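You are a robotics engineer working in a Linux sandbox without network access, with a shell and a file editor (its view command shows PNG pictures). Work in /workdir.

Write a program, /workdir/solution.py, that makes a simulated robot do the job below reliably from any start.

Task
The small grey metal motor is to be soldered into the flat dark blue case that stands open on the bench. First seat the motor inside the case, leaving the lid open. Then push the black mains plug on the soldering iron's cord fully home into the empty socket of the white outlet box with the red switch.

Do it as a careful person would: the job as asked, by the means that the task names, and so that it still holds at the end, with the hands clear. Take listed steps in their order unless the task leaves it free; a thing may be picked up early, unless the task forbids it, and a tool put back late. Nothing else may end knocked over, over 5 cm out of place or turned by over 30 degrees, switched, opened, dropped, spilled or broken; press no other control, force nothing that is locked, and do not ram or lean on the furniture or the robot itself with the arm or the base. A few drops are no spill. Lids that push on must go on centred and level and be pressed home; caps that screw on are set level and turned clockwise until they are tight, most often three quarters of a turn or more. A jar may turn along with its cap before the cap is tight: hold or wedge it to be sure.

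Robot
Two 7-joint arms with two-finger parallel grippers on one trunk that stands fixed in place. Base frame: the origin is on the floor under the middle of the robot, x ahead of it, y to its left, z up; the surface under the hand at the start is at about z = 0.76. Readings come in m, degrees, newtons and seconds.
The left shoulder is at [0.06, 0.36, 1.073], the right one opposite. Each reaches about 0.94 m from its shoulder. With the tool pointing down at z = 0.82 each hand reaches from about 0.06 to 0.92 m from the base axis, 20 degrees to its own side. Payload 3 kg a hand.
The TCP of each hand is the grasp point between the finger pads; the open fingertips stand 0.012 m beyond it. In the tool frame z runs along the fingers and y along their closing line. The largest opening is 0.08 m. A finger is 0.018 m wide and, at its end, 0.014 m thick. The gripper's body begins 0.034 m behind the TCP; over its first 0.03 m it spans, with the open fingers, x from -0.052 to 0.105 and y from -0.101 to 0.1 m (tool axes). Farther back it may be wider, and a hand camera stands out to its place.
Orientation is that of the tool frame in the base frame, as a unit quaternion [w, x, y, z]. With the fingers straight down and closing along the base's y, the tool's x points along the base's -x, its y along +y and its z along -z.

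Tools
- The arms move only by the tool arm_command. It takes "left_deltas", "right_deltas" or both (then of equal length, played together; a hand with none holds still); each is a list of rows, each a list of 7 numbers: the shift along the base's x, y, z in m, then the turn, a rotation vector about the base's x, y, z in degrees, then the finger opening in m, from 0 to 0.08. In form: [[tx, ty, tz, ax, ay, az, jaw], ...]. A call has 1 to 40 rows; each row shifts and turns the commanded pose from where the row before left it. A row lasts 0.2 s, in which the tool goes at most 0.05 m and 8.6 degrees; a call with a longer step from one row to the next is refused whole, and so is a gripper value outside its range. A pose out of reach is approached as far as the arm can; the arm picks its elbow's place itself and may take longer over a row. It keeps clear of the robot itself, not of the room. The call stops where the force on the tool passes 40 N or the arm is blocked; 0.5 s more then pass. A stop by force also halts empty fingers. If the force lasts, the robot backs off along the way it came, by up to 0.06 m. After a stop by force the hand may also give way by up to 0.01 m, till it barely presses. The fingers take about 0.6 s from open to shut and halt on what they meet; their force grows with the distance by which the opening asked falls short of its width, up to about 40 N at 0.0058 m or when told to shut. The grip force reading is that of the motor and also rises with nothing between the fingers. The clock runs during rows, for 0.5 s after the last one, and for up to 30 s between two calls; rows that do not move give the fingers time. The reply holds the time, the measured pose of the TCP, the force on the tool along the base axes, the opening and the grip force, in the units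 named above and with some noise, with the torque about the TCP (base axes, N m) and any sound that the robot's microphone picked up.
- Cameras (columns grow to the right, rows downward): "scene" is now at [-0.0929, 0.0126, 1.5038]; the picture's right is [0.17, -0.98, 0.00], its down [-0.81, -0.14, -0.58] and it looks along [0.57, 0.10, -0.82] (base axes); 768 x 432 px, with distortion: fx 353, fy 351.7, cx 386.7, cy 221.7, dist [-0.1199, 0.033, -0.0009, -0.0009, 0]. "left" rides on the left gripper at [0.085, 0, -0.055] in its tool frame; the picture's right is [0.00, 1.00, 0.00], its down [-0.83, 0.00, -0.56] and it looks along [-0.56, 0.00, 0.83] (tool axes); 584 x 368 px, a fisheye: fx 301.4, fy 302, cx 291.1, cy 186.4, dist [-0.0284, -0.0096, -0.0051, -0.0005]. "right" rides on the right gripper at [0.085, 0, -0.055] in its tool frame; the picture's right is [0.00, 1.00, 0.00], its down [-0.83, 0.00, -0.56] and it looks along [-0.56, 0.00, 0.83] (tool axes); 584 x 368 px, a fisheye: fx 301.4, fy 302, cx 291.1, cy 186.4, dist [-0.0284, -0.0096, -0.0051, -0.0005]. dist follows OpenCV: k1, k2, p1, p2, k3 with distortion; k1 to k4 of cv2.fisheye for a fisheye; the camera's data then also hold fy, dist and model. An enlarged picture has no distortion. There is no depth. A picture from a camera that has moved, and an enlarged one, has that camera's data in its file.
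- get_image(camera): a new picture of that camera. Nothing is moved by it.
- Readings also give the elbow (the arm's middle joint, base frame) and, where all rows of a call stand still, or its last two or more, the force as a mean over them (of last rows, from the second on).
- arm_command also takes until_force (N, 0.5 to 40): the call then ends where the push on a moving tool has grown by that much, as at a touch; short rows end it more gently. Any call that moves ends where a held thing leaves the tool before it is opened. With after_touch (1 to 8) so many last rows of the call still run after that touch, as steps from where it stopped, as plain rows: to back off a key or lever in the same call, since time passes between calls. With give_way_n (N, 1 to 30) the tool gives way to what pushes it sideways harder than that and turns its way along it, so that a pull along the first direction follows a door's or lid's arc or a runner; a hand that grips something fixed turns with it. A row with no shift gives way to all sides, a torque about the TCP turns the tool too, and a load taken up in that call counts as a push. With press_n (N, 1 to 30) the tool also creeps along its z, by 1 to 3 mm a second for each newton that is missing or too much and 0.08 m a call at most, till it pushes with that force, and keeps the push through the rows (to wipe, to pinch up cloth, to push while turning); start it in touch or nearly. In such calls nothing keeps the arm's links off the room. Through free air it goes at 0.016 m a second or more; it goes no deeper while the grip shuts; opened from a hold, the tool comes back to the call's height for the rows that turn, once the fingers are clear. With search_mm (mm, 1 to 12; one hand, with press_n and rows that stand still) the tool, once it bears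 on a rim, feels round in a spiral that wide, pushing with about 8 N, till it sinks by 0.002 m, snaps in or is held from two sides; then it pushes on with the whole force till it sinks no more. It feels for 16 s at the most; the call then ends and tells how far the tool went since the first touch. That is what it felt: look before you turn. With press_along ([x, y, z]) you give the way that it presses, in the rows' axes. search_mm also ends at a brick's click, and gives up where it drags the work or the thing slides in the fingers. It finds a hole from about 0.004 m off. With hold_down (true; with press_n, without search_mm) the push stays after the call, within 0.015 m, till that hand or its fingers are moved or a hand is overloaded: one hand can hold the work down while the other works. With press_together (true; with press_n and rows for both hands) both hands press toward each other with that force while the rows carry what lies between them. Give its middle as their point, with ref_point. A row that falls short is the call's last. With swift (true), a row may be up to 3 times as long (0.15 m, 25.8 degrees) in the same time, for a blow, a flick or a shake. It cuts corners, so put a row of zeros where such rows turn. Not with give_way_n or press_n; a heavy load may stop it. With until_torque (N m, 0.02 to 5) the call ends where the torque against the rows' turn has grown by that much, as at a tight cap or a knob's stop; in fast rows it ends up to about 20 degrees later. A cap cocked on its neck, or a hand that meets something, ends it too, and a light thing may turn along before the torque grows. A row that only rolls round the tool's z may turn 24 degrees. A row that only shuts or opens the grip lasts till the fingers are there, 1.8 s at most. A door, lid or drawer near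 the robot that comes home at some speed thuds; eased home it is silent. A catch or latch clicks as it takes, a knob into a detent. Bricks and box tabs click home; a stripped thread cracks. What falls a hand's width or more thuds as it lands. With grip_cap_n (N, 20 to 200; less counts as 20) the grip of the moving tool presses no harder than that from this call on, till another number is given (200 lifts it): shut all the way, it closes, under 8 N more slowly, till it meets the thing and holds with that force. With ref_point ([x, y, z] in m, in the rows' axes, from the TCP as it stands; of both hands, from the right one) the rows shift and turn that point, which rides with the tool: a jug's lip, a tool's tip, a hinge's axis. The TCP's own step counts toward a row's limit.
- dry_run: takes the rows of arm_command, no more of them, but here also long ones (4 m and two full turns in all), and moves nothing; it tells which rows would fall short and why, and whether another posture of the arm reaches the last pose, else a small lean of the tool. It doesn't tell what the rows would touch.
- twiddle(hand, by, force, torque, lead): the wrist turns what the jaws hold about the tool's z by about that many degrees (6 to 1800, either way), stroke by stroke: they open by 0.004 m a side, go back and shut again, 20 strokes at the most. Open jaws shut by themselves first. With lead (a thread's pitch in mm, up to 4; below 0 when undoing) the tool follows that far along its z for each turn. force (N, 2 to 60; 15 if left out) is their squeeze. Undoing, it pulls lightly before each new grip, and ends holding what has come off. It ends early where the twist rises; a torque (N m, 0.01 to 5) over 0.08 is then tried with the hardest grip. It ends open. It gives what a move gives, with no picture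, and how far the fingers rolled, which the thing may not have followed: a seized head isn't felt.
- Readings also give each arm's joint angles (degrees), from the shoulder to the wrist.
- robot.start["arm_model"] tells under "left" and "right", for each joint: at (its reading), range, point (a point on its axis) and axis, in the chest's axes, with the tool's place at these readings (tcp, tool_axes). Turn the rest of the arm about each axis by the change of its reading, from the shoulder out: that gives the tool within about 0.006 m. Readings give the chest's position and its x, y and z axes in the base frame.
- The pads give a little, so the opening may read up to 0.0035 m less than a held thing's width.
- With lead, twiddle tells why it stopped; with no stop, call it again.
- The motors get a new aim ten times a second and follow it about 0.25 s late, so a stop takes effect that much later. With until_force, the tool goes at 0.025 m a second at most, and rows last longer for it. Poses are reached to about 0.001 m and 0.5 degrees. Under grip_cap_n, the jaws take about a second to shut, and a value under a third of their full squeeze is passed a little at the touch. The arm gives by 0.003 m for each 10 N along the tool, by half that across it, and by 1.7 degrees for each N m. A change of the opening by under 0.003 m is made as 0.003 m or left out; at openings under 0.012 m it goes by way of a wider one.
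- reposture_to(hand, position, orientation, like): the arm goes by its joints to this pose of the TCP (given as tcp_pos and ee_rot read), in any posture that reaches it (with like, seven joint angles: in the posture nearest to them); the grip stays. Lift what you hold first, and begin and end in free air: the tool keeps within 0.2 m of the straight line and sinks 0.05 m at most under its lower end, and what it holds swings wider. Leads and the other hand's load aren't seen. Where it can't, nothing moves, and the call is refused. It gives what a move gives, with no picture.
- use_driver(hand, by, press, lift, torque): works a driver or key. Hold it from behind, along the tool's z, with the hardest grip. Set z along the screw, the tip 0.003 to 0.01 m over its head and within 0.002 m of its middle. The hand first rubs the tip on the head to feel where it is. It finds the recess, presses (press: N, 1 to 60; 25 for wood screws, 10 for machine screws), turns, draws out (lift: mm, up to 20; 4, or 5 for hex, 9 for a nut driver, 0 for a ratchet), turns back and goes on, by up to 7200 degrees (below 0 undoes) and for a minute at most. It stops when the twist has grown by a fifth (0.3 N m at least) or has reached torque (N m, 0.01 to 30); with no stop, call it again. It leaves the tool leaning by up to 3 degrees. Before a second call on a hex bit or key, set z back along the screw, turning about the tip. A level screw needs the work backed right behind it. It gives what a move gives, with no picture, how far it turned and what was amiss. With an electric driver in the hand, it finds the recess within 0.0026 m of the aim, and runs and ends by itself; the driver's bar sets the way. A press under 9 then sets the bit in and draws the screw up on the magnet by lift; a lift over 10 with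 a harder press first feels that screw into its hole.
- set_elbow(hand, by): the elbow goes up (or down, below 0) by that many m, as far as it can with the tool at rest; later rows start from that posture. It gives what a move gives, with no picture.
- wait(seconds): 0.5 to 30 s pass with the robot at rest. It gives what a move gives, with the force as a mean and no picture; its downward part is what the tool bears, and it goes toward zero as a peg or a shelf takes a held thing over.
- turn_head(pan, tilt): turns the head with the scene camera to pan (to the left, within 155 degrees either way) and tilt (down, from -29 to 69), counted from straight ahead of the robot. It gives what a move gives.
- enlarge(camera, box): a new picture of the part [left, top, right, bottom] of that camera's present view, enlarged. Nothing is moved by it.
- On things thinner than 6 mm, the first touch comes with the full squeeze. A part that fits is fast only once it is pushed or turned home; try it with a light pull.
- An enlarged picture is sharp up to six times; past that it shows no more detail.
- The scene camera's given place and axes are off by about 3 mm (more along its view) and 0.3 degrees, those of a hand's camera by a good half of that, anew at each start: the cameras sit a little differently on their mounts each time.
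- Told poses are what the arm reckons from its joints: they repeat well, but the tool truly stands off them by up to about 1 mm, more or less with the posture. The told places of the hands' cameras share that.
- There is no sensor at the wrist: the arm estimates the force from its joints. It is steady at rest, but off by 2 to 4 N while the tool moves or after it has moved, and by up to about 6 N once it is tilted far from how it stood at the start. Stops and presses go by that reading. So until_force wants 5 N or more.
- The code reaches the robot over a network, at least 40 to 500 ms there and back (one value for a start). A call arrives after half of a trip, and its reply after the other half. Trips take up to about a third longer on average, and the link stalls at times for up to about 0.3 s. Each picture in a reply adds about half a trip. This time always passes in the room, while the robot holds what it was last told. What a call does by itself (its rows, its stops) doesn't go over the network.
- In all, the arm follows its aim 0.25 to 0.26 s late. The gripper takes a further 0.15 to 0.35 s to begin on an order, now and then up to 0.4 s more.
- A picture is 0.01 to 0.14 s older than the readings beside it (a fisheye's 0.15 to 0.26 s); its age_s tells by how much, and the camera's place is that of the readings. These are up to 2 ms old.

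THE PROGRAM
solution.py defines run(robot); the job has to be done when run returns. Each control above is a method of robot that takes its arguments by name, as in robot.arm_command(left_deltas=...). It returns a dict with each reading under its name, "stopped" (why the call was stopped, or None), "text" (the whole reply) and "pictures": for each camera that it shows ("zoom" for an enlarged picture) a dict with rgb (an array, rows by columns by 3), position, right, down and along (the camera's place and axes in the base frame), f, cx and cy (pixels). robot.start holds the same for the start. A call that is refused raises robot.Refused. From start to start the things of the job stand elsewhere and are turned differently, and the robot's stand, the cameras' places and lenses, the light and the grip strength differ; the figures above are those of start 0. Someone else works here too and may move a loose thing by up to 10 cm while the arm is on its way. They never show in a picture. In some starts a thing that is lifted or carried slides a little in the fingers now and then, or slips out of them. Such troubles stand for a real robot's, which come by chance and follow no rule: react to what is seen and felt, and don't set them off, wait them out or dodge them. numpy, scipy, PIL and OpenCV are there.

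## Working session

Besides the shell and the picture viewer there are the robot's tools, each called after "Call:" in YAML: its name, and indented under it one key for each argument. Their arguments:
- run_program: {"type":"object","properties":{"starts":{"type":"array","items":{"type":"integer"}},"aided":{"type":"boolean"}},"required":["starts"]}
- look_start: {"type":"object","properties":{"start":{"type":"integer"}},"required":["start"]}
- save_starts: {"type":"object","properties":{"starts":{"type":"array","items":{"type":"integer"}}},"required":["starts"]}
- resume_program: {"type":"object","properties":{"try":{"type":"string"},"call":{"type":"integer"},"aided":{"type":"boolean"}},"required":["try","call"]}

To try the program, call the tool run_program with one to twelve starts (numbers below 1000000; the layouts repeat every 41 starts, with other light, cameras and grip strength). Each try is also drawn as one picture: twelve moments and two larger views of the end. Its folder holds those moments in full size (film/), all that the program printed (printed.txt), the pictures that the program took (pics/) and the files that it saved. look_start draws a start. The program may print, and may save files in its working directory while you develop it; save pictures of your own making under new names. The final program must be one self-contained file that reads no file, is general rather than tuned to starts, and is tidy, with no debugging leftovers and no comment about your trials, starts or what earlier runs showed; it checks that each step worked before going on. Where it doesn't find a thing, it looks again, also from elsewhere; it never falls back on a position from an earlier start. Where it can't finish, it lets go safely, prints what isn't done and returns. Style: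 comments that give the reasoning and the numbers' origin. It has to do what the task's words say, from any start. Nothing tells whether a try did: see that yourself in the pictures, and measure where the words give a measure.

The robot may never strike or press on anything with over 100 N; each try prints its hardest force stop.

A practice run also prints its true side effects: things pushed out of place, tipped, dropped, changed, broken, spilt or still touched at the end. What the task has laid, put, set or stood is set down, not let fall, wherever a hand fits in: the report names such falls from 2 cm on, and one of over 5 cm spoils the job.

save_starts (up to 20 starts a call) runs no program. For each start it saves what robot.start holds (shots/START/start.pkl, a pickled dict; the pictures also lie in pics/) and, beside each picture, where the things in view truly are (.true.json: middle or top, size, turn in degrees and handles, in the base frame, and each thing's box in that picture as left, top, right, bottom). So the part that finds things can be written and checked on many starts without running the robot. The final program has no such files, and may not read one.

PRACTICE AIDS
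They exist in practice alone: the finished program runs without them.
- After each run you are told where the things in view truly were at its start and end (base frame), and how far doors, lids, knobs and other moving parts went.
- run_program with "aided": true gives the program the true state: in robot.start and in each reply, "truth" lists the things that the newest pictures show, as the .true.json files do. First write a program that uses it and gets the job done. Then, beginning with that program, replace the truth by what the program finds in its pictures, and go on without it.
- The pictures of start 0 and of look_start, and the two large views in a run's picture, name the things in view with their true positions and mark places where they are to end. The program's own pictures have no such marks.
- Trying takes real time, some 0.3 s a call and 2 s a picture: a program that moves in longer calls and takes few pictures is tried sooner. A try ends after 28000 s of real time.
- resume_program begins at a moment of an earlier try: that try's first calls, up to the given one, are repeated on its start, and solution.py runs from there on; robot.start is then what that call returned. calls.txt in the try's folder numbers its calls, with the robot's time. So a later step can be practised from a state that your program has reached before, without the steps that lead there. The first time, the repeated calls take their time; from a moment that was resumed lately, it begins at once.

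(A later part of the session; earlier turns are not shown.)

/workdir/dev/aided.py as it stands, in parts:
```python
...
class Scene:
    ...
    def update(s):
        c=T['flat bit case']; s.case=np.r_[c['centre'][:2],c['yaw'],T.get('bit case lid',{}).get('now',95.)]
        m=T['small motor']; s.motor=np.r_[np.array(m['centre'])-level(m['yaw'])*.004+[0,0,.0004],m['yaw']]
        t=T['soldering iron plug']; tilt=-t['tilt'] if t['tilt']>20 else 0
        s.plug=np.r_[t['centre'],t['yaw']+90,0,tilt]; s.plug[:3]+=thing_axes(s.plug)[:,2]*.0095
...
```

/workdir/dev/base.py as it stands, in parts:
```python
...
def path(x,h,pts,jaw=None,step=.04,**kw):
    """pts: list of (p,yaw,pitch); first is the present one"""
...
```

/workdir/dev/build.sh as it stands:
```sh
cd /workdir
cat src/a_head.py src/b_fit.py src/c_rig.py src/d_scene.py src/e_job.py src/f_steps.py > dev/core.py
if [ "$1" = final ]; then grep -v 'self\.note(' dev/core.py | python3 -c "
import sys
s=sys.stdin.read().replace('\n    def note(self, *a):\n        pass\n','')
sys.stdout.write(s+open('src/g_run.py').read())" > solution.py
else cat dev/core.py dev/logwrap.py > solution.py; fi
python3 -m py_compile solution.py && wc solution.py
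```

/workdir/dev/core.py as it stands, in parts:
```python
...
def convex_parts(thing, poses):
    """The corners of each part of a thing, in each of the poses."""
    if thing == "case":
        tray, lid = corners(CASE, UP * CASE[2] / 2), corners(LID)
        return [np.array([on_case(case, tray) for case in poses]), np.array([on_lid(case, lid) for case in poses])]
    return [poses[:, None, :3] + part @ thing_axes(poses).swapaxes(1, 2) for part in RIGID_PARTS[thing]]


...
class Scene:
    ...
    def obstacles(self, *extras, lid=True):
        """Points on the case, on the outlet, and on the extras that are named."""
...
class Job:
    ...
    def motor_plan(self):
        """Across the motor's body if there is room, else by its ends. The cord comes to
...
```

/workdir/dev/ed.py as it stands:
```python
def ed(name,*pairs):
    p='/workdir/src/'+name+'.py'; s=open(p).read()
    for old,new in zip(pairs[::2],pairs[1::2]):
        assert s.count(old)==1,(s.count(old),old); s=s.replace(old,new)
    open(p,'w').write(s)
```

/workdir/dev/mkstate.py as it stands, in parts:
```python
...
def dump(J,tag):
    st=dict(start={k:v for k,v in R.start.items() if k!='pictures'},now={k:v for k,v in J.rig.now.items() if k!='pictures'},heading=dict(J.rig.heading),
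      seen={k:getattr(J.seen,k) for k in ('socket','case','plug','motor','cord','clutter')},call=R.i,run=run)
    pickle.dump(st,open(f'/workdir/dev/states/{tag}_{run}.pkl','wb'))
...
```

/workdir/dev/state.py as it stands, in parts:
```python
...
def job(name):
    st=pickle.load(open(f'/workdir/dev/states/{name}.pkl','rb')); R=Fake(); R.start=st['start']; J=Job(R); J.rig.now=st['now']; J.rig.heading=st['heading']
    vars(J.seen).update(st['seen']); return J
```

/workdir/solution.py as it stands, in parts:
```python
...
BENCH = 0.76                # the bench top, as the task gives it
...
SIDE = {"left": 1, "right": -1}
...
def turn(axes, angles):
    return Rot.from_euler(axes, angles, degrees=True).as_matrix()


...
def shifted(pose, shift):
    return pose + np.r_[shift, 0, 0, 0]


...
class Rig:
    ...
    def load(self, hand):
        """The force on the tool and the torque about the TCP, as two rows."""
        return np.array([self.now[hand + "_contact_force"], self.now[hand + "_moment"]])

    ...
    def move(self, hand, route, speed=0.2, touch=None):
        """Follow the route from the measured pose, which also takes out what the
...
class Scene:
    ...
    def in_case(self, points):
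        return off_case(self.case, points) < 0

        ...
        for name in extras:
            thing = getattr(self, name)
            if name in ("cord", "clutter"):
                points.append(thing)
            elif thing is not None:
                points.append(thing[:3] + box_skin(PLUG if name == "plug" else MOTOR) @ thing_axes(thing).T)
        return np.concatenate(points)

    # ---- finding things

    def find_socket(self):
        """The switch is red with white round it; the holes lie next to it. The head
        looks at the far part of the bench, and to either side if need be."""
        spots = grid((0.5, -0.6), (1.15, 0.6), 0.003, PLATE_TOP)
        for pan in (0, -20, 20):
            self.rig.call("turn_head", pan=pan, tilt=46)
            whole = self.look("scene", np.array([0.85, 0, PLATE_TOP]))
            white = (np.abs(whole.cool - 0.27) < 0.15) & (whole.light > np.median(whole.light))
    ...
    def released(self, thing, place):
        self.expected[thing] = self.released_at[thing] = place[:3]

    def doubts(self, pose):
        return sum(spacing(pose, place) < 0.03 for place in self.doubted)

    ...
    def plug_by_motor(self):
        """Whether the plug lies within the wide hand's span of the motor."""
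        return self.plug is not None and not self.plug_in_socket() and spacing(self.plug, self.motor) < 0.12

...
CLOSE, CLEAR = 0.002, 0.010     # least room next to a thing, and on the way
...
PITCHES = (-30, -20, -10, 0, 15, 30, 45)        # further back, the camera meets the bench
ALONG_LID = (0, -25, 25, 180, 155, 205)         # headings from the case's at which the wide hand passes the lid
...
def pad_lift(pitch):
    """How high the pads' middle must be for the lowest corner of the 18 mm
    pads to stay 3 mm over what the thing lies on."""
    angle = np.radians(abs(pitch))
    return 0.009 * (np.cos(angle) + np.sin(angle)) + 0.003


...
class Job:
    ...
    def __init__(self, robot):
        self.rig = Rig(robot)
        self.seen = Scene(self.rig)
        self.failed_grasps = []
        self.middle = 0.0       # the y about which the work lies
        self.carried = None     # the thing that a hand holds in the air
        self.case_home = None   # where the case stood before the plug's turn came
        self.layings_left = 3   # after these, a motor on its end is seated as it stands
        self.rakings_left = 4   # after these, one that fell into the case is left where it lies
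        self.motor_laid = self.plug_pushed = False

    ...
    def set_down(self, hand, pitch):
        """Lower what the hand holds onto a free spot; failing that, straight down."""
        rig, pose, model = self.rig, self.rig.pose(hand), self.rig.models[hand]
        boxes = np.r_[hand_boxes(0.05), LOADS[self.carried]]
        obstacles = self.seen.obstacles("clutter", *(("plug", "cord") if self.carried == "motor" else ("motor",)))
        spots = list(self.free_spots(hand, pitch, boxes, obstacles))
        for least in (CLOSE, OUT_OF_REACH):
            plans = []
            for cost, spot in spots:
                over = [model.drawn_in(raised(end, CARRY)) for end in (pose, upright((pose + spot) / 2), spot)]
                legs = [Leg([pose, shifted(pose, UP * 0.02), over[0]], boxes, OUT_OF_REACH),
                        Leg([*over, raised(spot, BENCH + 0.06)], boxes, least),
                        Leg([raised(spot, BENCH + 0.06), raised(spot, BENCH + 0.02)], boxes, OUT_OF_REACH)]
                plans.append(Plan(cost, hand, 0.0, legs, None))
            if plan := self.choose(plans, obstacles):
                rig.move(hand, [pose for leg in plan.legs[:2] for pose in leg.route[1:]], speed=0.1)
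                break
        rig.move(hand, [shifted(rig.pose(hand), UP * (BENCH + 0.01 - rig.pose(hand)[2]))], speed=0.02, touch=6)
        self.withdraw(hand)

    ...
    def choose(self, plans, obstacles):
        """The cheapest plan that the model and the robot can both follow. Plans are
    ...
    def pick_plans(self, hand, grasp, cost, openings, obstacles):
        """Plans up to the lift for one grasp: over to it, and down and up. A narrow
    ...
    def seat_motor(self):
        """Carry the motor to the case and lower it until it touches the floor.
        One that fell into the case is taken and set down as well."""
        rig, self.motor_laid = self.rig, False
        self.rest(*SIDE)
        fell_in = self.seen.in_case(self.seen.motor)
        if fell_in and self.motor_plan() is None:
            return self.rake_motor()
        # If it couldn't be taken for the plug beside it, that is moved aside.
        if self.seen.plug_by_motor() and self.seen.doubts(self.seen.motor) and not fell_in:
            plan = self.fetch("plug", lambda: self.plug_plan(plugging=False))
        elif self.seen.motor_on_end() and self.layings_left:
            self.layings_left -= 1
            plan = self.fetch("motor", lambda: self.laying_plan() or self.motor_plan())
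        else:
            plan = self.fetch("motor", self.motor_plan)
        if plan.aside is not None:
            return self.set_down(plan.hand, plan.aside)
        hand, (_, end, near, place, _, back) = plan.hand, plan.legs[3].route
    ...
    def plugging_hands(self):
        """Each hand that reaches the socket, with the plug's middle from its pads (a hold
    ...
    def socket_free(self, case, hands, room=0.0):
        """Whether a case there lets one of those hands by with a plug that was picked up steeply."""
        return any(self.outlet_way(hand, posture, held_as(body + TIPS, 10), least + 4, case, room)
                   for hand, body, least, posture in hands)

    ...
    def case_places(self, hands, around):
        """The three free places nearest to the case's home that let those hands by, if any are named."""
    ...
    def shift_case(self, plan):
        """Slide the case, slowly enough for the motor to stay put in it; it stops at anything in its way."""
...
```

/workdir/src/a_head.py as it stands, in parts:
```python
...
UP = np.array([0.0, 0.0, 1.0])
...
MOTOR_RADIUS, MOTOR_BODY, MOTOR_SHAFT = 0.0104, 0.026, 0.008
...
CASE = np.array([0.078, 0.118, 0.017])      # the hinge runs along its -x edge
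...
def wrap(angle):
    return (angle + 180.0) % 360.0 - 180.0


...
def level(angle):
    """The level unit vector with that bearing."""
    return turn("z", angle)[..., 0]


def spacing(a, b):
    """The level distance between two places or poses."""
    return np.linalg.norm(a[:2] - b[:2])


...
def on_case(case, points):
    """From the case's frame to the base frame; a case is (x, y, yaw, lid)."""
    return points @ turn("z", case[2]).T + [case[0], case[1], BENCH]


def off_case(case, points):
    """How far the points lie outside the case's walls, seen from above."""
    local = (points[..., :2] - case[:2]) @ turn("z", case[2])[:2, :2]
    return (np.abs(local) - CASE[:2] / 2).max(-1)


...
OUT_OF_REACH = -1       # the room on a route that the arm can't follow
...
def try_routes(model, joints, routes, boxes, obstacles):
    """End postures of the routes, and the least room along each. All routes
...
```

```bash
cd /workdir && cat dev/t_incase.py; cat dev/mkstate.py; ls dev/states | wc -l; ls dev/states | tail -5; nproc; grep -n -A22 '^def hand_boxes' src/a_head.py; grep -n -A16 '^def hand_room' src/a_head.py
```

```text
# motors lying anywhere in the case: is there a plan?
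import sys,os,time; sys.path.insert(0,'/workdir/dev')
from state import *
from multiprocessing import Pool
names=sorted(f[:-4] for f in os.listdir('/workdir/dev/states') if f.startswith('m_'))
seen_l={}; 
for n in names: seen_l.setdefault(int(n.split('start')[1])%41,n)
names=list(seen_l.values())
def motor_at(case,rng):
    yaw=rng.choice([rng.uniform(0,360),90*rng.integers(4)+rng.normal()*3])
    pts=np.concatenate(convex_parts('motor',np.array([[0,0,0,yaw,0,0.]])),1)[0][:,:2]
    lo,hi=-CASE[:2]/2+CASE_WALL-pts.min(0),CASE[:2]/2-CASE_WALL-pts.max(0)
    p=np.clip(rng.uniform(lo-(hi-lo)*.3,hi+(hi-lo)*.3),lo,hi)
    return np.r_[on_case(case,np.r_[p,CASE_FLOOR+MOTOR_RADIUS]),case[2]+yaw,0,0],np.r_[p*1e3,yaw].round().astype(int)
def one(a):
    i,n=a; J=job(n); rng=np.random.default_rng(i+int(sys.argv[2])); out=[]
    for k in range(int(sys.argv[1])):
        J.seen.motor,rel=motor_at(J.seen.case,rng); t=time.time()
        p=J.motor_plan(); kind='-' if p is None else 'D' if p.aside is None else 'A'
        if p is None and True: kind='R' if J.centring_plan(CASE[2]) else '-'
        out.append((kind,rel.tolist(),time.time()-t))
    return n,J.seen.case,out
if __name__=='__main__':
    import collections; C=collections.Counter(); T=[]
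    for n,c,out in Pool(2).imap(one,list(enumerate(names))):
        C.update(o[0] for o in out); T+=[o[2] for o in out]
        if len(sys.argv)>3: print(n[6:],c[:3].round(2).tolist(),''.join(o[0] for o in out),[o[1] for o in out if o[0]=='-'],flush=True)
    print(C,'time',np.mean(T).round(1),np.max(T).round(1))
import sys; sys.path.insert(0,'/workdir/dev')
from replay import *
run=sys.argv[1]
G,R=load(run,wrap=False,src=f'/workdir/dev/cores/{run[:3]}.py'); globals().update({k:v for k,v in G.items() if not k.startswith('__')})
Job.note=lambda *a:None
class Stop(BaseException): pass
import pickle
def dump(J,tag):
    st=dict(start={k:v for k,v in R.start.items() if k!='pictures'},now={k:v for k,v in J.rig.now.items() if k!='pictures'},heading=dict(J.rig.heading),
      seen={k:getattr(J.seen,k) for k in ('socket','case','plug','motor','cord','clutter')},call=R.i,run=run)
    pickle.dump(st,open(f'/workdir/dev/states/{tag}_{run}.pkl','wb'))
om=Job.motor_plan; first=[1]
def mp(s,*a,**k):
    if first: first.pop(); dump(s,'m')
    return om(s,*a,**k)
Job.motor_plan=mp
def pp(s,*a,**k): dump(s,'p'); raise Stop
Job.plug_plan=pp
J=Job(R)
try: J.work()
except Stop: print(run,'ok',R.i)
except End as e: print(run,e)
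66
p_032_start17.pkl
p_032_start34.pkl
p_032_start38.pkl
p_032_start75.pkl
p_061_start132.pkl
2
251:def hand_boxes(gap):
252-    """The hand as boxes in the tool frame, as rows of (from, to) for x, y and
253-    z: measured from pictures that one hand took of the other."""
254-    boxes = [(-0.019, 0.019, -0.104, 0.104, -0.050, -0.033),    # the body
255-             (-0.027, 0.027, -0.104, 0.104, -0.075, -0.050),
256-             (-0.032, 0.032, -0.104, 0.104, -0.155, -0.075),
257-             (-0.053, -0.027, -0.018, 0.018, -0.086, -0.043),   # its connector
258-             (0.072, 0.113, -0.016, 0.016, -0.085, -0.045),     # the camera
259-             (0.030, 0.080, -0.008, 0.008, -0.100, -0.068)]     # its bracket
260-    for half, inner, outer, z0, z1 in ((0.011, 0.011, 0.027, -0.036, -0.014),
261-                                       (0.010, 0.008, 0.021, -0.014, -0.006),
262-                                       (0.009, 0.000, 0.014, -0.006, 0.013)):
263-        boxes += [(-half, half, gap / 2 + inner, gap / 2 + outer, z0, z1),
264-                  (-half, half, -gap / 2 - outer, -gap / 2 - inner, z0, z1)]
265-    return np.array(boxes).reshape(-1, 3, 2)
266-
267-
268-AMPLE = 0.03            # more room than this makes no difference
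269-BRUSHING = -0.005       # the model of the wrist is about that much too large
270-OUT_OF_REACH = -1       # the room on a route that the arm can't follow
271-
272-
273-def hand_room(pose, boxes, obstacles):
273:def hand_room(pose, boxes, obstacles):
274-    """The least distance from the boxes to the obstacle points, and to the
275-    bench for all but the fingers."""
276-    middles, halves = boxes.mean(2), (boxes[..., 1] - boxes[..., 0]) / 2
277-    axes, tcp = tool_axes(pose), tool_point(pose)
278-    heights = tcp[2] + middles @ axes[2] - halves @ np.abs(axes[2]) - BENCH
279-    room = min(AMPLE, heights[:6].min())
280-    local = (obstacles - tcp) @ axes
281-    local = local[((local > boxes[..., 0].min(0) - AMPLE) & (local < boxes[..., 1].max(0) + AMPLE)).all(1)]
282-    if len(local):
283-        outside = np.abs(local[:, None] - middles) - halves
284-        room = min(room, (np.linalg.norm(outside.clip(0), axis=2) + outside.max(2).clip(None, 0)).min())
285-    return room
286-
287-
288-def try_routes(model, joints, routes, boxes, obstacles):
289-    """End postures of the routes, and the least room along each. All routes
```

```bash
cd /workdir && cat > dev/t_near.py <<'EOF'
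# motors lying round the case: is there a plan?  t_near.py N seed [reach]
import sys,os,time; sys.path.insert(0,'/workdir/dev')
from state import *
from multiprocessing import Pool
names=sorted(f[:-4] for f in os.listdir('/workdir/dev/states') if f.startswith('m_'))
seen_l={}
for n in names: seen_l.setdefault(int(n.split('start')[1])%41,n)
names=list(seen_l.values()); REACH=float(sys.argv[3]) if len(sys.argv)>3 else .06
def motor_at(S,rng):
    while True:
        yaw=rng.uniform(0,360); p=rng.uniform(-CASE[:2]/2-REACH,CASE[:2]/2+REACH)
        m=np.r_[on_case(S.case,np.r_[p,MOTOR_RADIUS]),S.case[2]+yaw,0,0]
        pts=np.concatenate(convex_parts('motor',m[None]),1)[0]
        if off_case(S.case,pts).min()<0.001: continue
        if spacing(S.plug,m)<0.035: continue
        if np.linalg.norm(S.obstacles('clutter',lid=False)[:,None]-pts,axis=2).min()<0.003: continue
        return m,np.r_[p*1e3,yaw].round().astype(int)
def kind_of(J):
    p=J.motor_plan()
    if p is not None: return 'D' if p.aside is None else 'A'
    if hasattr(J,'raking_plan') and J.raking_plan(): return 'R'
    return '-'
def one(a):
    i,n=a; J=job(n); rng=np.random.default_rng(i+int(sys.argv[2])); out=[]
    for k in range(int(sys.argv[1])):
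        J.seen.motor,rel=motor_at(J.seen,rng); t=time.time()
        out.append((kind_of(J),rel.tolist(),time.time()-t,J.seen.motor))
    return n,J.seen.case,out
if __name__=='__main__':
    import collections,pickle; C=collections.Counter(); T=[]; bad=[]
    for n,c,out in Pool(2).imap(one,list(enumerate(names))):
        C.update(o[0] for o in out); T+=[o[2] for o in out]; bad+=[(n,o[1],o[3]) for o in out if o[0]=='-']
    print(len(names),C,'time',np.mean(T).round(1),np.max(T).round(1)); print([b[1] for b in bad]); pickle.dump(bad,open('/workdir/dev/near_bad.pkl','wb'))
EOF
grep -nE '^(CASE|LID|MOTOR|OUTLET)[A-Z_, ]* =' src/a_head.py; cat dev/state.py; OMP_NUM_THREADS=1 timeout 560 python3 dev/t_near.py 8 0
```

```text
26:MOTOR_RADIUS, MOTOR_BODY, MOTOR_SHAFT = 0.0104, 0.026, 0.008
27:MOTOR = np.array([MOTOR_BODY, 2 * MOTOR_RADIUS, 2 * MOTOR_RADIUS])
28:CASE = np.array([0.078, 0.118, 0.017])      # the hinge runs along its -x edge
29:CASE_WALL, CASE_FLOOR = 0.002, 0.0045
30:LID, LID_OPEN = np.r_[CASE[:2], CASE_WALL], 95.0
39:OUTLET, OUTLET_MIDDLE = np.array([0.09, 0.146, 0.03]), (0, -0.027, -0.026)      # from the socket
import sys,pickle,numpy as np
G={}; exec(compile(open('/workdir/dev/core.py').read(),'core','exec'),G); globals().update({k:v for k,v in G.items() if not k.startswith('__')})
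class Fake:
    class Refused(Exception): pass
    def dry_run(s,**k): return {'text':''}
def job(name):
    st=pickle.load(open(f'/workdir/dev/states/{name}.pkl','rb')); R=Fake(); R.start=st['start']; J=Job(R); J.rig.now=st['now']; J.rig.heading=st['heading']
    vars(J.seen).update(st['seen']); return J
30 Counter({'D': 190, '-': 48, 'A': 2}) time 3.7 12.9
[[57, -47, 119], [28, 84, 22], [12, -83, 237], [-62, -37, 141], [2, 113, 340], [-64, 88, 289], [-88, -28, 103], [-90, -107, 147], [-87, 13, 244], [-62, -1, 44], [-71, -14, 312], [-61, 75, 67], [-80, -32, 119], [43, 99, 280], [-58, 78, 344], [3, -87, 54], [-70, 58, 336], [-14, -84, 323], [-6, 102, 163], [-72, 63, 72], [-42, 75, 355], [-61, -75, 264], [63, 39, 61], [-50, 71, 212], [-62, 47, 289], [-67, 14, 304], [-73, -30, 332], [-81, -8, 119], [10, -87, 222], [-60, 41, 243], [-58, 84, 357], [-62, 53, 282], [-65, 34, 73], [-86, 3, 67], [-82, -75, 151], [-5, 78, 350], [-64, 34, 136], [-56, -84, 68], [57, -84, 127], [-93, 31, 334], [-65, 13, 228], [-37, -90, 251], [-19, -76, 340], [-93, -37, 322], [-30, 95, 157], [-89, -41, 12], [-64, 5, 124], [-96, -84, 224]]
```

```bash
cd /workdir && cp -r src dev/src_bak4 && python3 - <<'EOF'
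import sys; sys.path.insert(0,'/workdir/dev')
from ed import ed
ed('f_steps','''        return self.choose([pick._replace(aside=pick.grasp[4]) for pick in picks], obstacles)

    def laying_plan''','''        picks += self.skew_picks(range(0, 360, 15), 0.0, obstacles)
        return self.choose_amid_clutter([pick._replace(aside=pick.grasp[4]) for pick in picks], obstacles)

    def skew_picks(self, headings, height, obstacles):
        """Picks at these headings from the case's, the fingers reaching down to that height. They go round the
        motor however it is turned; their 18 mm let them be 6 mm off its middle. The narrowest hold is the best."""
        motor, yaw = self.seen.motor, self.seen.case[2]
        outline = np.concatenate(convex_parts("motor", motor[None]), 1)[0] - motor[:3]
        for hand, heading, pitch, off in itertools.product(SIDE, headings, PITCHES, (0, 0.006, -0.006)):
            ahead, across, _ = turn("z", yaw + heading).T
            width, edge = np.ptp(outline @ across), (outline @ across).min()
            spot = motor[:3] + across * (edge + width / 2) + ahead * off
            grasp = np.r_[spot[:2], BENCH + height + pad_lift(pitch), yaw + heading, pitch, 0]
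            cost = 50 * (width + abs(off)) + 0.004 * abs(pitch)
            yield from self.pick_plans(hand, grasp, cost, (width + 0.012, width + 0.006), obstacles)

    def laying_plan''',
'''        """To bring a motor that has fallen into the case to its middle, the fingers reaching down
        to that height. The hand has to lie along the lid, so they go round the motor however it
        is turned; their 18 mm let them be 6 mm off its middle. The narrowest hold is the best."""
        motor, case, plans = self.seen.motor, self.seen.case, []
''','''        """To bring a motor that has fallen into the case to its middle, the
        fingers reaching down to that height. The hand has to lie along the lid."""
        motor, case, plans = self.seen.motor, self.seen.case, []
''',
'''        outline = np.concatenate(convex_parts("motor", motor[None]), 1)[0] - motor[:3]
        to_middle = (on_case(case, np.array([0.004, 0, 0])) - motor[:3]) * [1, 1, 0]
        for hand, heading, pitch, off in itertools.product(SIDE, ALONG_LID, PITCHES, (0, 0.006, -0.006)):
            ahead, across, _ = turn("z", case[2] + heading).T
            width, edge = np.ptp(outline @ across), (outline @ across).min()
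            spot = motor[:3] + across * (edge + width / 2) + ahead * off
            grasp = np.r_[spot[:2], BENCH + height + pad_lift(pitch), case[2] + heading, pitch, 0]
            cost = 50 * (width + abs(off)) + 0.004 * abs(pitch)
            for pick in self.pick_plans(hand, grasp, cost, (width + 0.012, width + 0.006), obstacles):
                there, down = pick.legs
                back, near, place = (shifted(pose, to_middle) for pose in down.route[1:4])
                legs = [there, down._replace(route=[*down.route[:-1], down.route[2]]),
                        down._replace(route=[down.route[2], near]),
                        down._replace(route=[near, near, near, place, near, back])]
                plans.append(pick._replace(legs=legs))
        return self.choose(plans, np.r_[obstacles, self.seen.clutter]) or self.choose(plans, obstacles)
''','''        to_middle = (on_case(case, np.array([0.004, 0, 0])) - motor[:3]) * [1, 1, 0]
        for pick in self.skew_picks(ALONG_LID, height, obstacles):
            there, down = pick.legs
            back, near, place = (shifted(pose, to_middle) for pose in down.route[1:4])
            legs = [there, down._replace(route=[*down.route[:-1], down.route[2]]),
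                    down._replace(route=[down.route[2], near]),
                    down._replace(route=[near, near, near, place, near, back])]
            plans.append(pick._replace(legs=legs))
        return self.choose_amid_clutter(plans, obstacles)
''',
'''    def rehearse(self, batch''','''    def choose_amid_clutter(self, plans, obstacles):
        """The clutter's shape is known only roughly, so it is given up if no plan clears it."""
        return self.choose(plans, np.r_[obstacles, self.seen.clutter]) or self.choose(plans, obstacles)

    def rehearse(self, batch''')
EOF
bash dev/build.sh >/dev/null; cp dev/final_070.py solution.py; cat > dev/t_near2.py <<'EOF'
import sys; sys.argv=[sys.argv[0],'0','0']; sys.path.insert(0,'/workdir/dev')
from t_near import *
def two(b):
    J=job(b[0]); J.seen.motor=b[2]; t=time.time(); return kind_of(J),b,time.time()-t
if __name__=='__main__':
    import collections; R=Pool(2).map(two,pickle.load(open('/workdir/dev/near_bad.pkl','rb')),1)
    print(collections.Counter(r[0] for r in R),np.mean([r[2] for r in R]).round(1),np.max([r[2] for r in R]).round(1))
    for k,b,t in R:
        if k=='-': print(b[0][6:],b[1],b[2][:2].round(2),end='; ')
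EOF
OMP_NUM_THREADS=1 timeout 560 python3 dev/t_near2.py
```

```text
Counter({'A': 42, '-': 6}) 4.9 15.1
start55 [-88, -28, 103] [ 0.71 -0.12]; start42 [-70, 58, 336] [0.69 0.05]; start59 [-81, -8, 119] [0.74 0.05]; start17 [-89, -41, 12] [ 0.84 -0.14]; start17 [-64, 5, 124] [ 0.8  -0.17]; start17 [-96, -84, 224] [ 0.85 -0.1 ]; 
```

```bash
cd /workdir && grep -n -A14 'def overreach' src/a_head.py; grep -n -A10 'def drawn_in' src/a_head.py; cat > dev/t_near3.py <<'EOF'
import sys; sys.argv=[sys.argv[0],'0','0']; sys.path.insert(0,'/workdir/dev')
from t_near import *
import collections
for b in pickle.load(open('/workdir/dev/near_bad.pkl','rb')):
    if b[1] not in ([-88,-28,103],[-70,58,336],[-81,-8,119],[-89,-41,12],[-64,5,124],[-96,-84,224]): continue
    J=job(b[0]); S=J.seen; S.motor=b[2]; ob=S.obstacles('plug')
    picks=list(J.skew_picks(range(0,360,15),0.,ob)); C=collections.Counter()
    for hand in SIDE:
        batch=[p for p in picks if p.hand==hand][:200]
        if not batch: continue
        joints=J.rig.joints(hand)
        for i in range(2):
            joints,rooms=try_routes(J.rig.models[hand],joints,[p.legs[i].route for p in batch],[p.legs[i].boxes for p in batch],ob)
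            fits=rooms>batch[0].legs[i].least
            C.update((hand[0],i,'reach' if r==OUT_OF_REACH else 'room') for r,f in zip(rooms,fits) if not f)
            batch=[p for p,f in zip(batch,fits) if f]; joints=joints[fits]
            if not batch: break
    print(b[1],b[2][:2].round(2),S.case[2].round(),S.socket[:2].round(2),len(picks),dict(C),sorted({(int(wrap(p.grasp[3])),int(p.grasp[4])) for p in picks})[:14])
EOF
python3 dev/t_near3.py
```

```text
223:    def overreach(self, pose):
224-        """How much too far the pose is. By the model, the wrist lies 0.207 up
225-        the tool's axis and 0.088 off it, and 0.719 from the shoulder with a
226-        straight elbow; 0.716 leaves the elbow some 11 degrees of bend."""
227-        fingers = tool_axes(pose)[:, 2]
228-        way = tool_point(pose) - 0.207 * fingers - self.points[1]
229-        return np.hypot(way @ fingers, np.linalg.norm(np.cross(way, fingers)) - 0.088) - 0.716
230-
231-    def drawn_in(self, pose):
232-        """The pose, drawn towards the shoulder until it is easy to reach."""
233-        inward = unit((self.points[1] - pose[:3]) * [1, 1, 0])
234-        return shifted(pose, inward * max(0.0, self.overreach(pose) + 0.025))
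235-
236-    def wrist_balls(self, joints):
237-        """Middles of balls of radius WRIST that cover the wrist and the forearm,
231:    def drawn_in(self, pose):
232-        """The pose, drawn towards the shoulder until it is easy to reach."""
233-        inward = unit((self.points[1] - pose[:3]) * [1, 1, 0])
234-        return shifted(pose, inward * max(0.0, self.overreach(pose) + 0.025))
235-
236-    def wrist_balls(self, joints):
237-        """Middles of balls of radius WRIST that cover the wrist and the forearm,
238-        which bulges towards the other arm."""
239-        tcp, tool, points, axes = self.forward(joints)
240-        wrist, inward, back = points[:, 5], -self.side * axes[:, 5], axes[:, 4]
241-        back = back * np.sign(back[0] @ (points[0, 3] - wrist[0]))
[-88, -28, 103] [ 0.71 -0.12] 232.0 [ 0.89 -0.16] 0 {} []
[-70, 58, 336] [0.69 0.05] 198.0 [0.88 0.04] 0 {} []
[-81, -8, 119] [0.74 0.05] 183.0 [0.88 0.04] 2 {('l', 0, 'reach'): 2} [(-161, 15)]
[-89, -41, 12] [ 0.84 -0.14] 167.0 [ 0.93 -0.11] 0 {} []
[-64, 5, 124] [ 0.8  -0.17] 167.0 [ 0.93 -0.11] 0 {} []
[-96, -84, 224] [ 0.85 -0.1 ] 167.0 [ 0.93 -0.11] 0 {} []
```

```bash
cd /workdir && sed -n '/def plug_in(self/,/def lid_route/p' src/f_steps.py
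```

```text
    def plug_in(self):
        """Take the plug to the outlet, set it in the holes and press it home."""
        rig = self.rig
        self.plug_pushed = False
        if self.case_home is None:
            self.case_home = self.seen.case
        if self.case_in_the_way() and (plan := self.case_plan(list(self.plugging_hands()))):
            return self.shift_case(plan)
        plan = self.fetch("plug", self.plug_plan)
        if plan.aside is not None:
            return self.set_down(plan.hand, plan.aside)
        hand, waiting = plan.hand, plan.legs[3].route[1]
        rig.move(hand, plan.legs[2].route[1:] + plan.legs[2].route[-1:], speed=0.15)
        self.seen.confirm(hand)
        self.failed_grasps.append(plan.grasp)       # should there be another try
        # The other hand looks on from as far ahead as it reaches, so as to see past the fingers.
        side = SIDE[other(hand)]
        onlooker = np.r_[waiting[0] + 0.12, waiting[1] + 0.26 * side, 0.99, 55 * side, 0, -30 * side]
        self.go(other(hand), rig.models[other(hand)].drawn_in(onlooker))
        for _ in range(3):
            rig.move(hand, [raised(waiting, rig.pose(hand)[2]), waiting, waiting], speed=0.06)
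            held, way = self.straighten_plug(hand)
            rig.move(hand, [way.before, self.pose_for(held, (0, 0, 0.004))], speed=0.04)
            rig.snapped, waiting = False, way.waiting
            rest_load = self.enter_socket(hand, held)
            if rest_load is not None:
                self.carried = None
                self.seen.released("plug", self.seen.socket)
                self.plug_pushed = self.press_home(hand, held, rest_load)
                if self.plug_pushed:
                    return self.withdraw(hand)
                # The cord may lie under the plug: out, and in again.
                self.carried = "plug"
                rig.move(hand, [shifted(rig.pose(hand), UP * 0.025)], speed=0.02)
        raise Setback("the plug didn't go home")

    # ---- the case and its lid

    def case_in_the_way(self):
        """Whether the lid bars every way of the plug to the socket. A plug that lies
        right beside the case is moved first, or it would be hemmed in."""
        seen = self.seen
        if self.socket_free(seen.case, self.plugging_hands()) or spacing(seen.plug, seen.case) < 0.13:
            return False
        self.rest(*SIDE)
        return (plan := self.plug_plan()) is None or plan.aside is not None

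    def case_offset(self, case):
        """How far a case there is from its home, as a share of the 5 cm or
        30 degrees from which the task counts a thing out of place."""
        home = case if self.case_home is None else self.case_home
        return max(spacing(case, home) / 0.05, abs(wrap(case[2] - home[2])) / 30)

    def case_places(self, hands, around):
        """The three free places nearest to the case's home that let those hands by, if any are named."""
        case, home, places = self.seen.case, self.case_home, []
        shifts = [(0, 0), *itertools.product((0.015, 0.03, 0.04), range(0, 360, 30))]
        for (far, way), turned in itertools.product(shifts, (0, -12, 12, -22, 22)):
            place = np.r_[home[:2] + far * level(way)[:2], case[2] + wrap(home[2] + turned - case[2]), case[3]]
            if off_case(place, around).min() > CLEAR:
                places.append(place)
        places.sort(key=self.case_offset)
        return list(itertools.islice((at for at in places if not hands or self.socket_free(at, hands, 0.008)), 3))

    def case_plan(self, hands):
        """To take the case by a side wall, with the hand's long side along the lid, and slide it."""
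        case, obstacles, plans = self.seen.case, self.seen.obstacles("motor", "plug", "clutter"), []
        around = obstacles[off_case(case, obstacles) > 0.012]       # the lid leans out by 7 mm
        places = self.case_places(hands, around)
        for hand, side, heading, pitch in itertools.product(SIDE, (1, -1), (0, 180), PITCHES):
            spot = np.array([0.015, side * (CASE[1] - CASE_WALL) / 2, CASE_FLOOR + pad_lift(pitch)])
            grasp = np.r_[on_case(case, spot), case[2] + heading, pitch, 0]
            picks = self.pick_plans(hand, grasp, 0.004 * abs(pitch), (0.022,), obstacles)
            for pick, place in itertools.product(picks, places):
                there, down = pick.legs
                slid = np.r_[on_case(place, spot), pick.grasp[3] + place[2] - case[2], pitch, 0]
                if hand_room(slid, down.boxes, around) > CLOSE:
                    legs = [there, down._replace(route=down.route[:4]),
                            Leg([pick.grasp, slid], down.boxes, OUT_OF_REACH)]
                    plans.append(pick._replace(cost=pick.cost + self.case_offset(place), legs=legs))
        return self.choose(plans, obstacles)

    def shift_case(self, plan):
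        """Slide the case, slowly enough for the motor to stay put in it; it stops at anything in its way."""
        rig, seen, hand = self.rig, self.seen, plan.hand
        _, back, near, grasp = plan.legs[1].route
        rig.jaw[hand] = plan.opening
        rig.move(hand, plan.legs[0].route[1:], speed=0.2)
        rig.move(hand, [back, near, near], speed=0.08)
        seen.confirm(hand)
        if rig.move(hand, [grasp], speed=0.025, touch=8) and (rig.pose(hand) - grasp)[2] > 0.004:
            raise Setback("the fingers met something above the case's wall")
        if rig.grip(hand, 0.0) > CASE_WALL + 0.003:
            raise Setback("the fingers closed on more than the case's wall")
        rig.move(hand, [plan.legs[2].route[-1]], speed=0.02, touch=12)
        pose, places = rig.pose(hand), np.array([np.r_[seen.case[:2], BENCH], seen.motor[:3]])
        middle, motor = pose[:3] + (places - grasp[:3]) @ turn("z", pose[3] - grasp[3]).T
        seen.case = np.r_[middle[:2], seen.case[2] + pose[3] - grasp[3], seen.case[3]]
        seen.released("motor", motor)
        self.withdraw(hand)

    def put_case_back(self):
        """The case is light enough for the cord to drag it along."""
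        self.rest(*SIDE)
        plan = self.case_plan([])
        if plan is None:
            raise Setback("found no way to put the case back")
        self.shift_case(plan)

    def lid_route(self, heading, most_lean, y):
```

```bash
cd /workdir && python3 - <<'EOF'
import sys; sys.path.insert(0,'/workdir/dev')
from ed import ed
ed('f_steps',
'''    def case_places(self, hands, around):
        """The three free places nearest to the case's home that let those hands by, if any are named."""
        case, home, places = self.seen.case, self.case_home, []
        shifts = [(0, 0), *itertools.product((0.015, 0.03, 0.04), range(0, 360, 30))]
        for (far, way), turned in itertools.product(shifts, (0, -12, 12, -22, 22)):
            place = np.r_[home[:2] + far * level(way)[:2], case[2] + wrap(home[2] + turned - case[2]), case[3]]
            if off_case(place, around).min() > CLEAR:
                places.append(place)
        places.sort(key=self.case_offset)
        return list(itertools.islice((at for at in places if not hands or self.socket_free(at, hands, 0.008)), 3))

    def case_plan(self, hands):
        """To take the case by a side wall, with the hand's long side along the lid, and slide it."""
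        case, obstacles, plans = self.seen.case, self.seen.obstacles("motor", "plug", "clutter"), []
        around = obstacles[off_case(case, obstacles) > 0.012]       # the lid leans out by 7 mm
        places = self.case_places(hands, around)
''','''    def case_places(self, near):
        """Free places for the case within 4 cm and 22 degrees of that one."""
        case, around = self.seen.case, self.seen.round_case()
        shifts = [(0, 0), *itertools.product((0.015, 0.03, 0.04), range(0, 360, 30))]
        for (far, way), turned in itertools.product(shifts, (0, -12, 12, -22, 22)):
            place = np.r_[near[:2] + far * level(way)[:2], case[2] + wrap(near[2] + turned - case[2]), case[3]]
            if off_case(place, around).min() > CLEAR:
                yield place

    def homing_plan(self, hands):
        """To slide the case as near to its home as lets those hands by, if any are named."""
        places = sorted(self.case_places(self.case_home), key=self.case_offset)
        return self.case_plan(at for at in places if not hands or self.socket_free(at, hands, 0.008))

    def clearing_plan(self):
        """To slide the case away from a motor that lies within the hand's span of it, if the plug is no nearer."""
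        case, motor, plug = self.seen.case, self.seen.motor, self.seen.plug
        if off_case(case, motor) > (0.11 if plug is None else min(0.11, spacing(plug, motor))):
            return None
        return self.case_plan(sorted(self.case_places(case), key=lambda place: -off_case(place, motor)))

    def case_plan(self, places):
        """To take the case by a side wall, with the hand's long side along
        the lid, and slide it to one of the first three of the places."""
        case, obstacles, plans = self.seen.case, self.seen.obstacles("motor", "plug", "clutter"), []
        around, places = self.seen.round_case(), list(itertools.islice(places, 3))
''',
'''(plan := self.case_plan(list(self.plugging_hands()))):''','''(plan := self.homing_plan(list(self.plugging_hands()))):''',
'''plan = self.case_plan([])''','''plan = self.homing_plan([])''',
'''        rig.move(hand, [plan.legs[2].route[-1]], speed=0.02, touch=12)
''','''        if self.case_home is None:
            self.case_home = seen.case
        rig.move(hand, [plan.legs[2].route[-1]], speed=0.02, touch=12)
''',
'''        seen.case = np.r_[middle[:2], seen.case[2] + pose[3] - grasp[3], seen.case[3]]
        seen.released("motor", motor)
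''','''        if seen.in_case(seen.motor):
            seen.released("motor", motor)
        seen.case = np.r_[middle[:2], seen.case[2] + pose[3] - grasp[3], seen.case[3]]
''',
'''# where the case stood before the plug's turn came''','''# where the case stood before a hand or the cord could move it''',
'''        # If it couldn't be taken for the plug beside it, that is moved aside.
        if self.seen.plug_by_motor() and self.seen.doubts(self.seen.motor) and not fell_in:
''','''        # If it couldn't be taken for the case or the plug beside it, that is moved aside.
        hindered = not fell_in and self.seen.doubts(self.seen.motor)
        if hindered and self.motor_plan() is None and (plan := self.clearing_plan()):
            return self.shift_case(plan)
        if hindered and self.seen.plug_by_motor():
''',
'''        rig.move(hand, [shifted(rig.pose(hand), UP * (BENCH + 0.01 - rig.pose(hand)[2]))], speed=0.02, touch=6)
''','''        # A stop takes 0.25 s, and a leaning hand gives little: so the last centimetre goes
        # slowly, and ends with the pads 1 mm over the bench.
        for height, speed in ((0.008, 0.02), (-0.002, 0.008)):
            pose = rig.pose(hand)
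            if rig.move(hand, [np.r_[pose[:2], BENCH + pad_lift(pose[4]) + height, pose[3:]]], speed, touch=6):
                break
''')
ed('d_scene','''    # ---- finding things
''','''    def round_case(self):
        """Points on what stands round the case; its own lid leans out by 7 mm."""
        points = self.obstacles("motor", "plug", "clutter")
        return points[off_case(self.case, points) > 0.012]

    # ---- finding things
''')
EOF
grep -n -A6 '^def off_case' src/a_head.py; grep -n '^BENCH' src/a_head.py
bash dev/build.sh >/dev/null; cp dev/final_070.py solution.py
python3 - <<'EOF'
s=open('/workdir/dev/t_near.py').read()
s=s.replace("""    if hasattr(J,'raking_plan') and J.raking_plan(): return 'R'
    return '-'
""","""    home=J.seen.case
    try:
        for k in '123':
            p=J.clearing_plan()
            if p is None: break
            g,e=p.legs[2].route; c=J.seen.case
            J.seen.case=np.r_[(e[:3]+(np.r_[c[:2],BENCH]-g[:3])@turn('z',e[3]-g[3]).T)[:2],c[2]+e[3]-g[3],c[3]]
            if J.motor_plan(): return k
    finally: J.seen.case=home
    return '-'
""")
open('/workdir/dev/t_near.py','w').write(s)
EOF
OMP_NUM_THREADS=1 timeout 560 python3 dev/t_near2.py
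```

```text
140:def off_case(case, points):
141-    """How far the points lie outside the case's walls, seen from above."""
142-    local = (points[..., :2] - case[:2]) @ turn("z", case[2])[:2, :2]
143-    return (np.abs(local) - CASE[:2] / 2).max(-1)
144-
145-
146-def on_lid(case, points):
21:BENCH = 0.76                # the bench top, as the task gives it
Counter({'A': 42, '1': 6}) 5.6 14.9
```

```bash
cd /workdir && ls && ls dev && cat dev/build.sh && cat dev/exp7.py && wc -l src/*.py
```

```text
__pycache__
dev
fits
mont.py
pics
runs
shots
solution.py
src
start0
tab.py
aided.py
base.py
build.sh
build_aided.sh
casemoves.py
collect.py
core.py
cores
data.py
dry.py
ds
ed.py
elbow.py
ev.sh
exp1.py
exp10.py
exp11.py
exp12.py
exp2.py
exp3.py
exp4.py
exp5.py
exp6.py
exp7.py
exp8.py
exp9.py
final_030.py
final_042.py
final_053.py
final_060.py
final_066.py
final_070.py
geo.py
harvest.py
kin.py
layouts.pkl
lg.py
logwrap.py
meas1.py
mkstate.py
mock.py
near_bad.pkl
ortho.py
probe.py
replay.py
setdowns.py
sheet.py
slips.py
src_bak1
src_bak2
src_bak3
src_bak4
state.py
state_031_start34.pkl
states
stats.py
study.py
study2.py
t1.py
t34.py
t_132.py
t_64.py
t_arm.py
t_cord.py
t_dims.py
t_fit.py
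t_fits.py
t_free.py
t_hand.py
t_held.py
t_incase.py
t_lay.py
t_map.py
t_mem.py
t_motor.py
t_near.py
t_near2.py
t_near3.py
t_post.py
t_post2.py
t_reach.py
t_right.py
t_scene.py
t_shift.py
t_view.py
t_view2.py
v_arm.py
v_hand.py
cd /workdir
cat src/a_head.py src/b_fit.py src/c_rig.py src/d_scene.py src/e_job.py src/f_steps.py > dev/core.py
if [ "$1" = final ]; then grep -v 'self\.note(' dev/core.py | python3 -c "
import sys
s=sys.stdin.read().replace('\n    def note(self, *a):\n        pass\n','')
sys.stdout.write(s+open('src/g_run.py').read())" > solution.py
else cat dev/core.py dev/logwrap.py > solution.py; fi
python3 -m py_compile solution.py && wc solution.py
def run(robot):
    st=pickle.load(open('/workdir/shots/%d/start.pkl'%START,'rb'))
    robot.start['arm_model']=st['arm_model']; robot.start.setdefault('truth',[])
    pickle.dump(('start',{},_pack(robot.start)),REC)
    J=Job(robot); J.rig.heading={'left':90,'right':-90}
    J.rig.aim={h:J.rig.pose(h) for h in SIDE}
    def stop(): raise KeyboardInterrupt
    if MOTOR_ONLY: J.plug_in=stop
    try: J.work()
    except KeyboardInterrupt: print('motor done')
    except Exception: print('CRASH',traceback.format_exc()[-600:])
   307 src/a_head.py
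   191 src/b_fit.py
   115 src/c_rig.py
   412 src/d_scene.py
    79 src/e_job.py
   829 src/f_steps.py
     4 src/g_run.py
  1937 total
```

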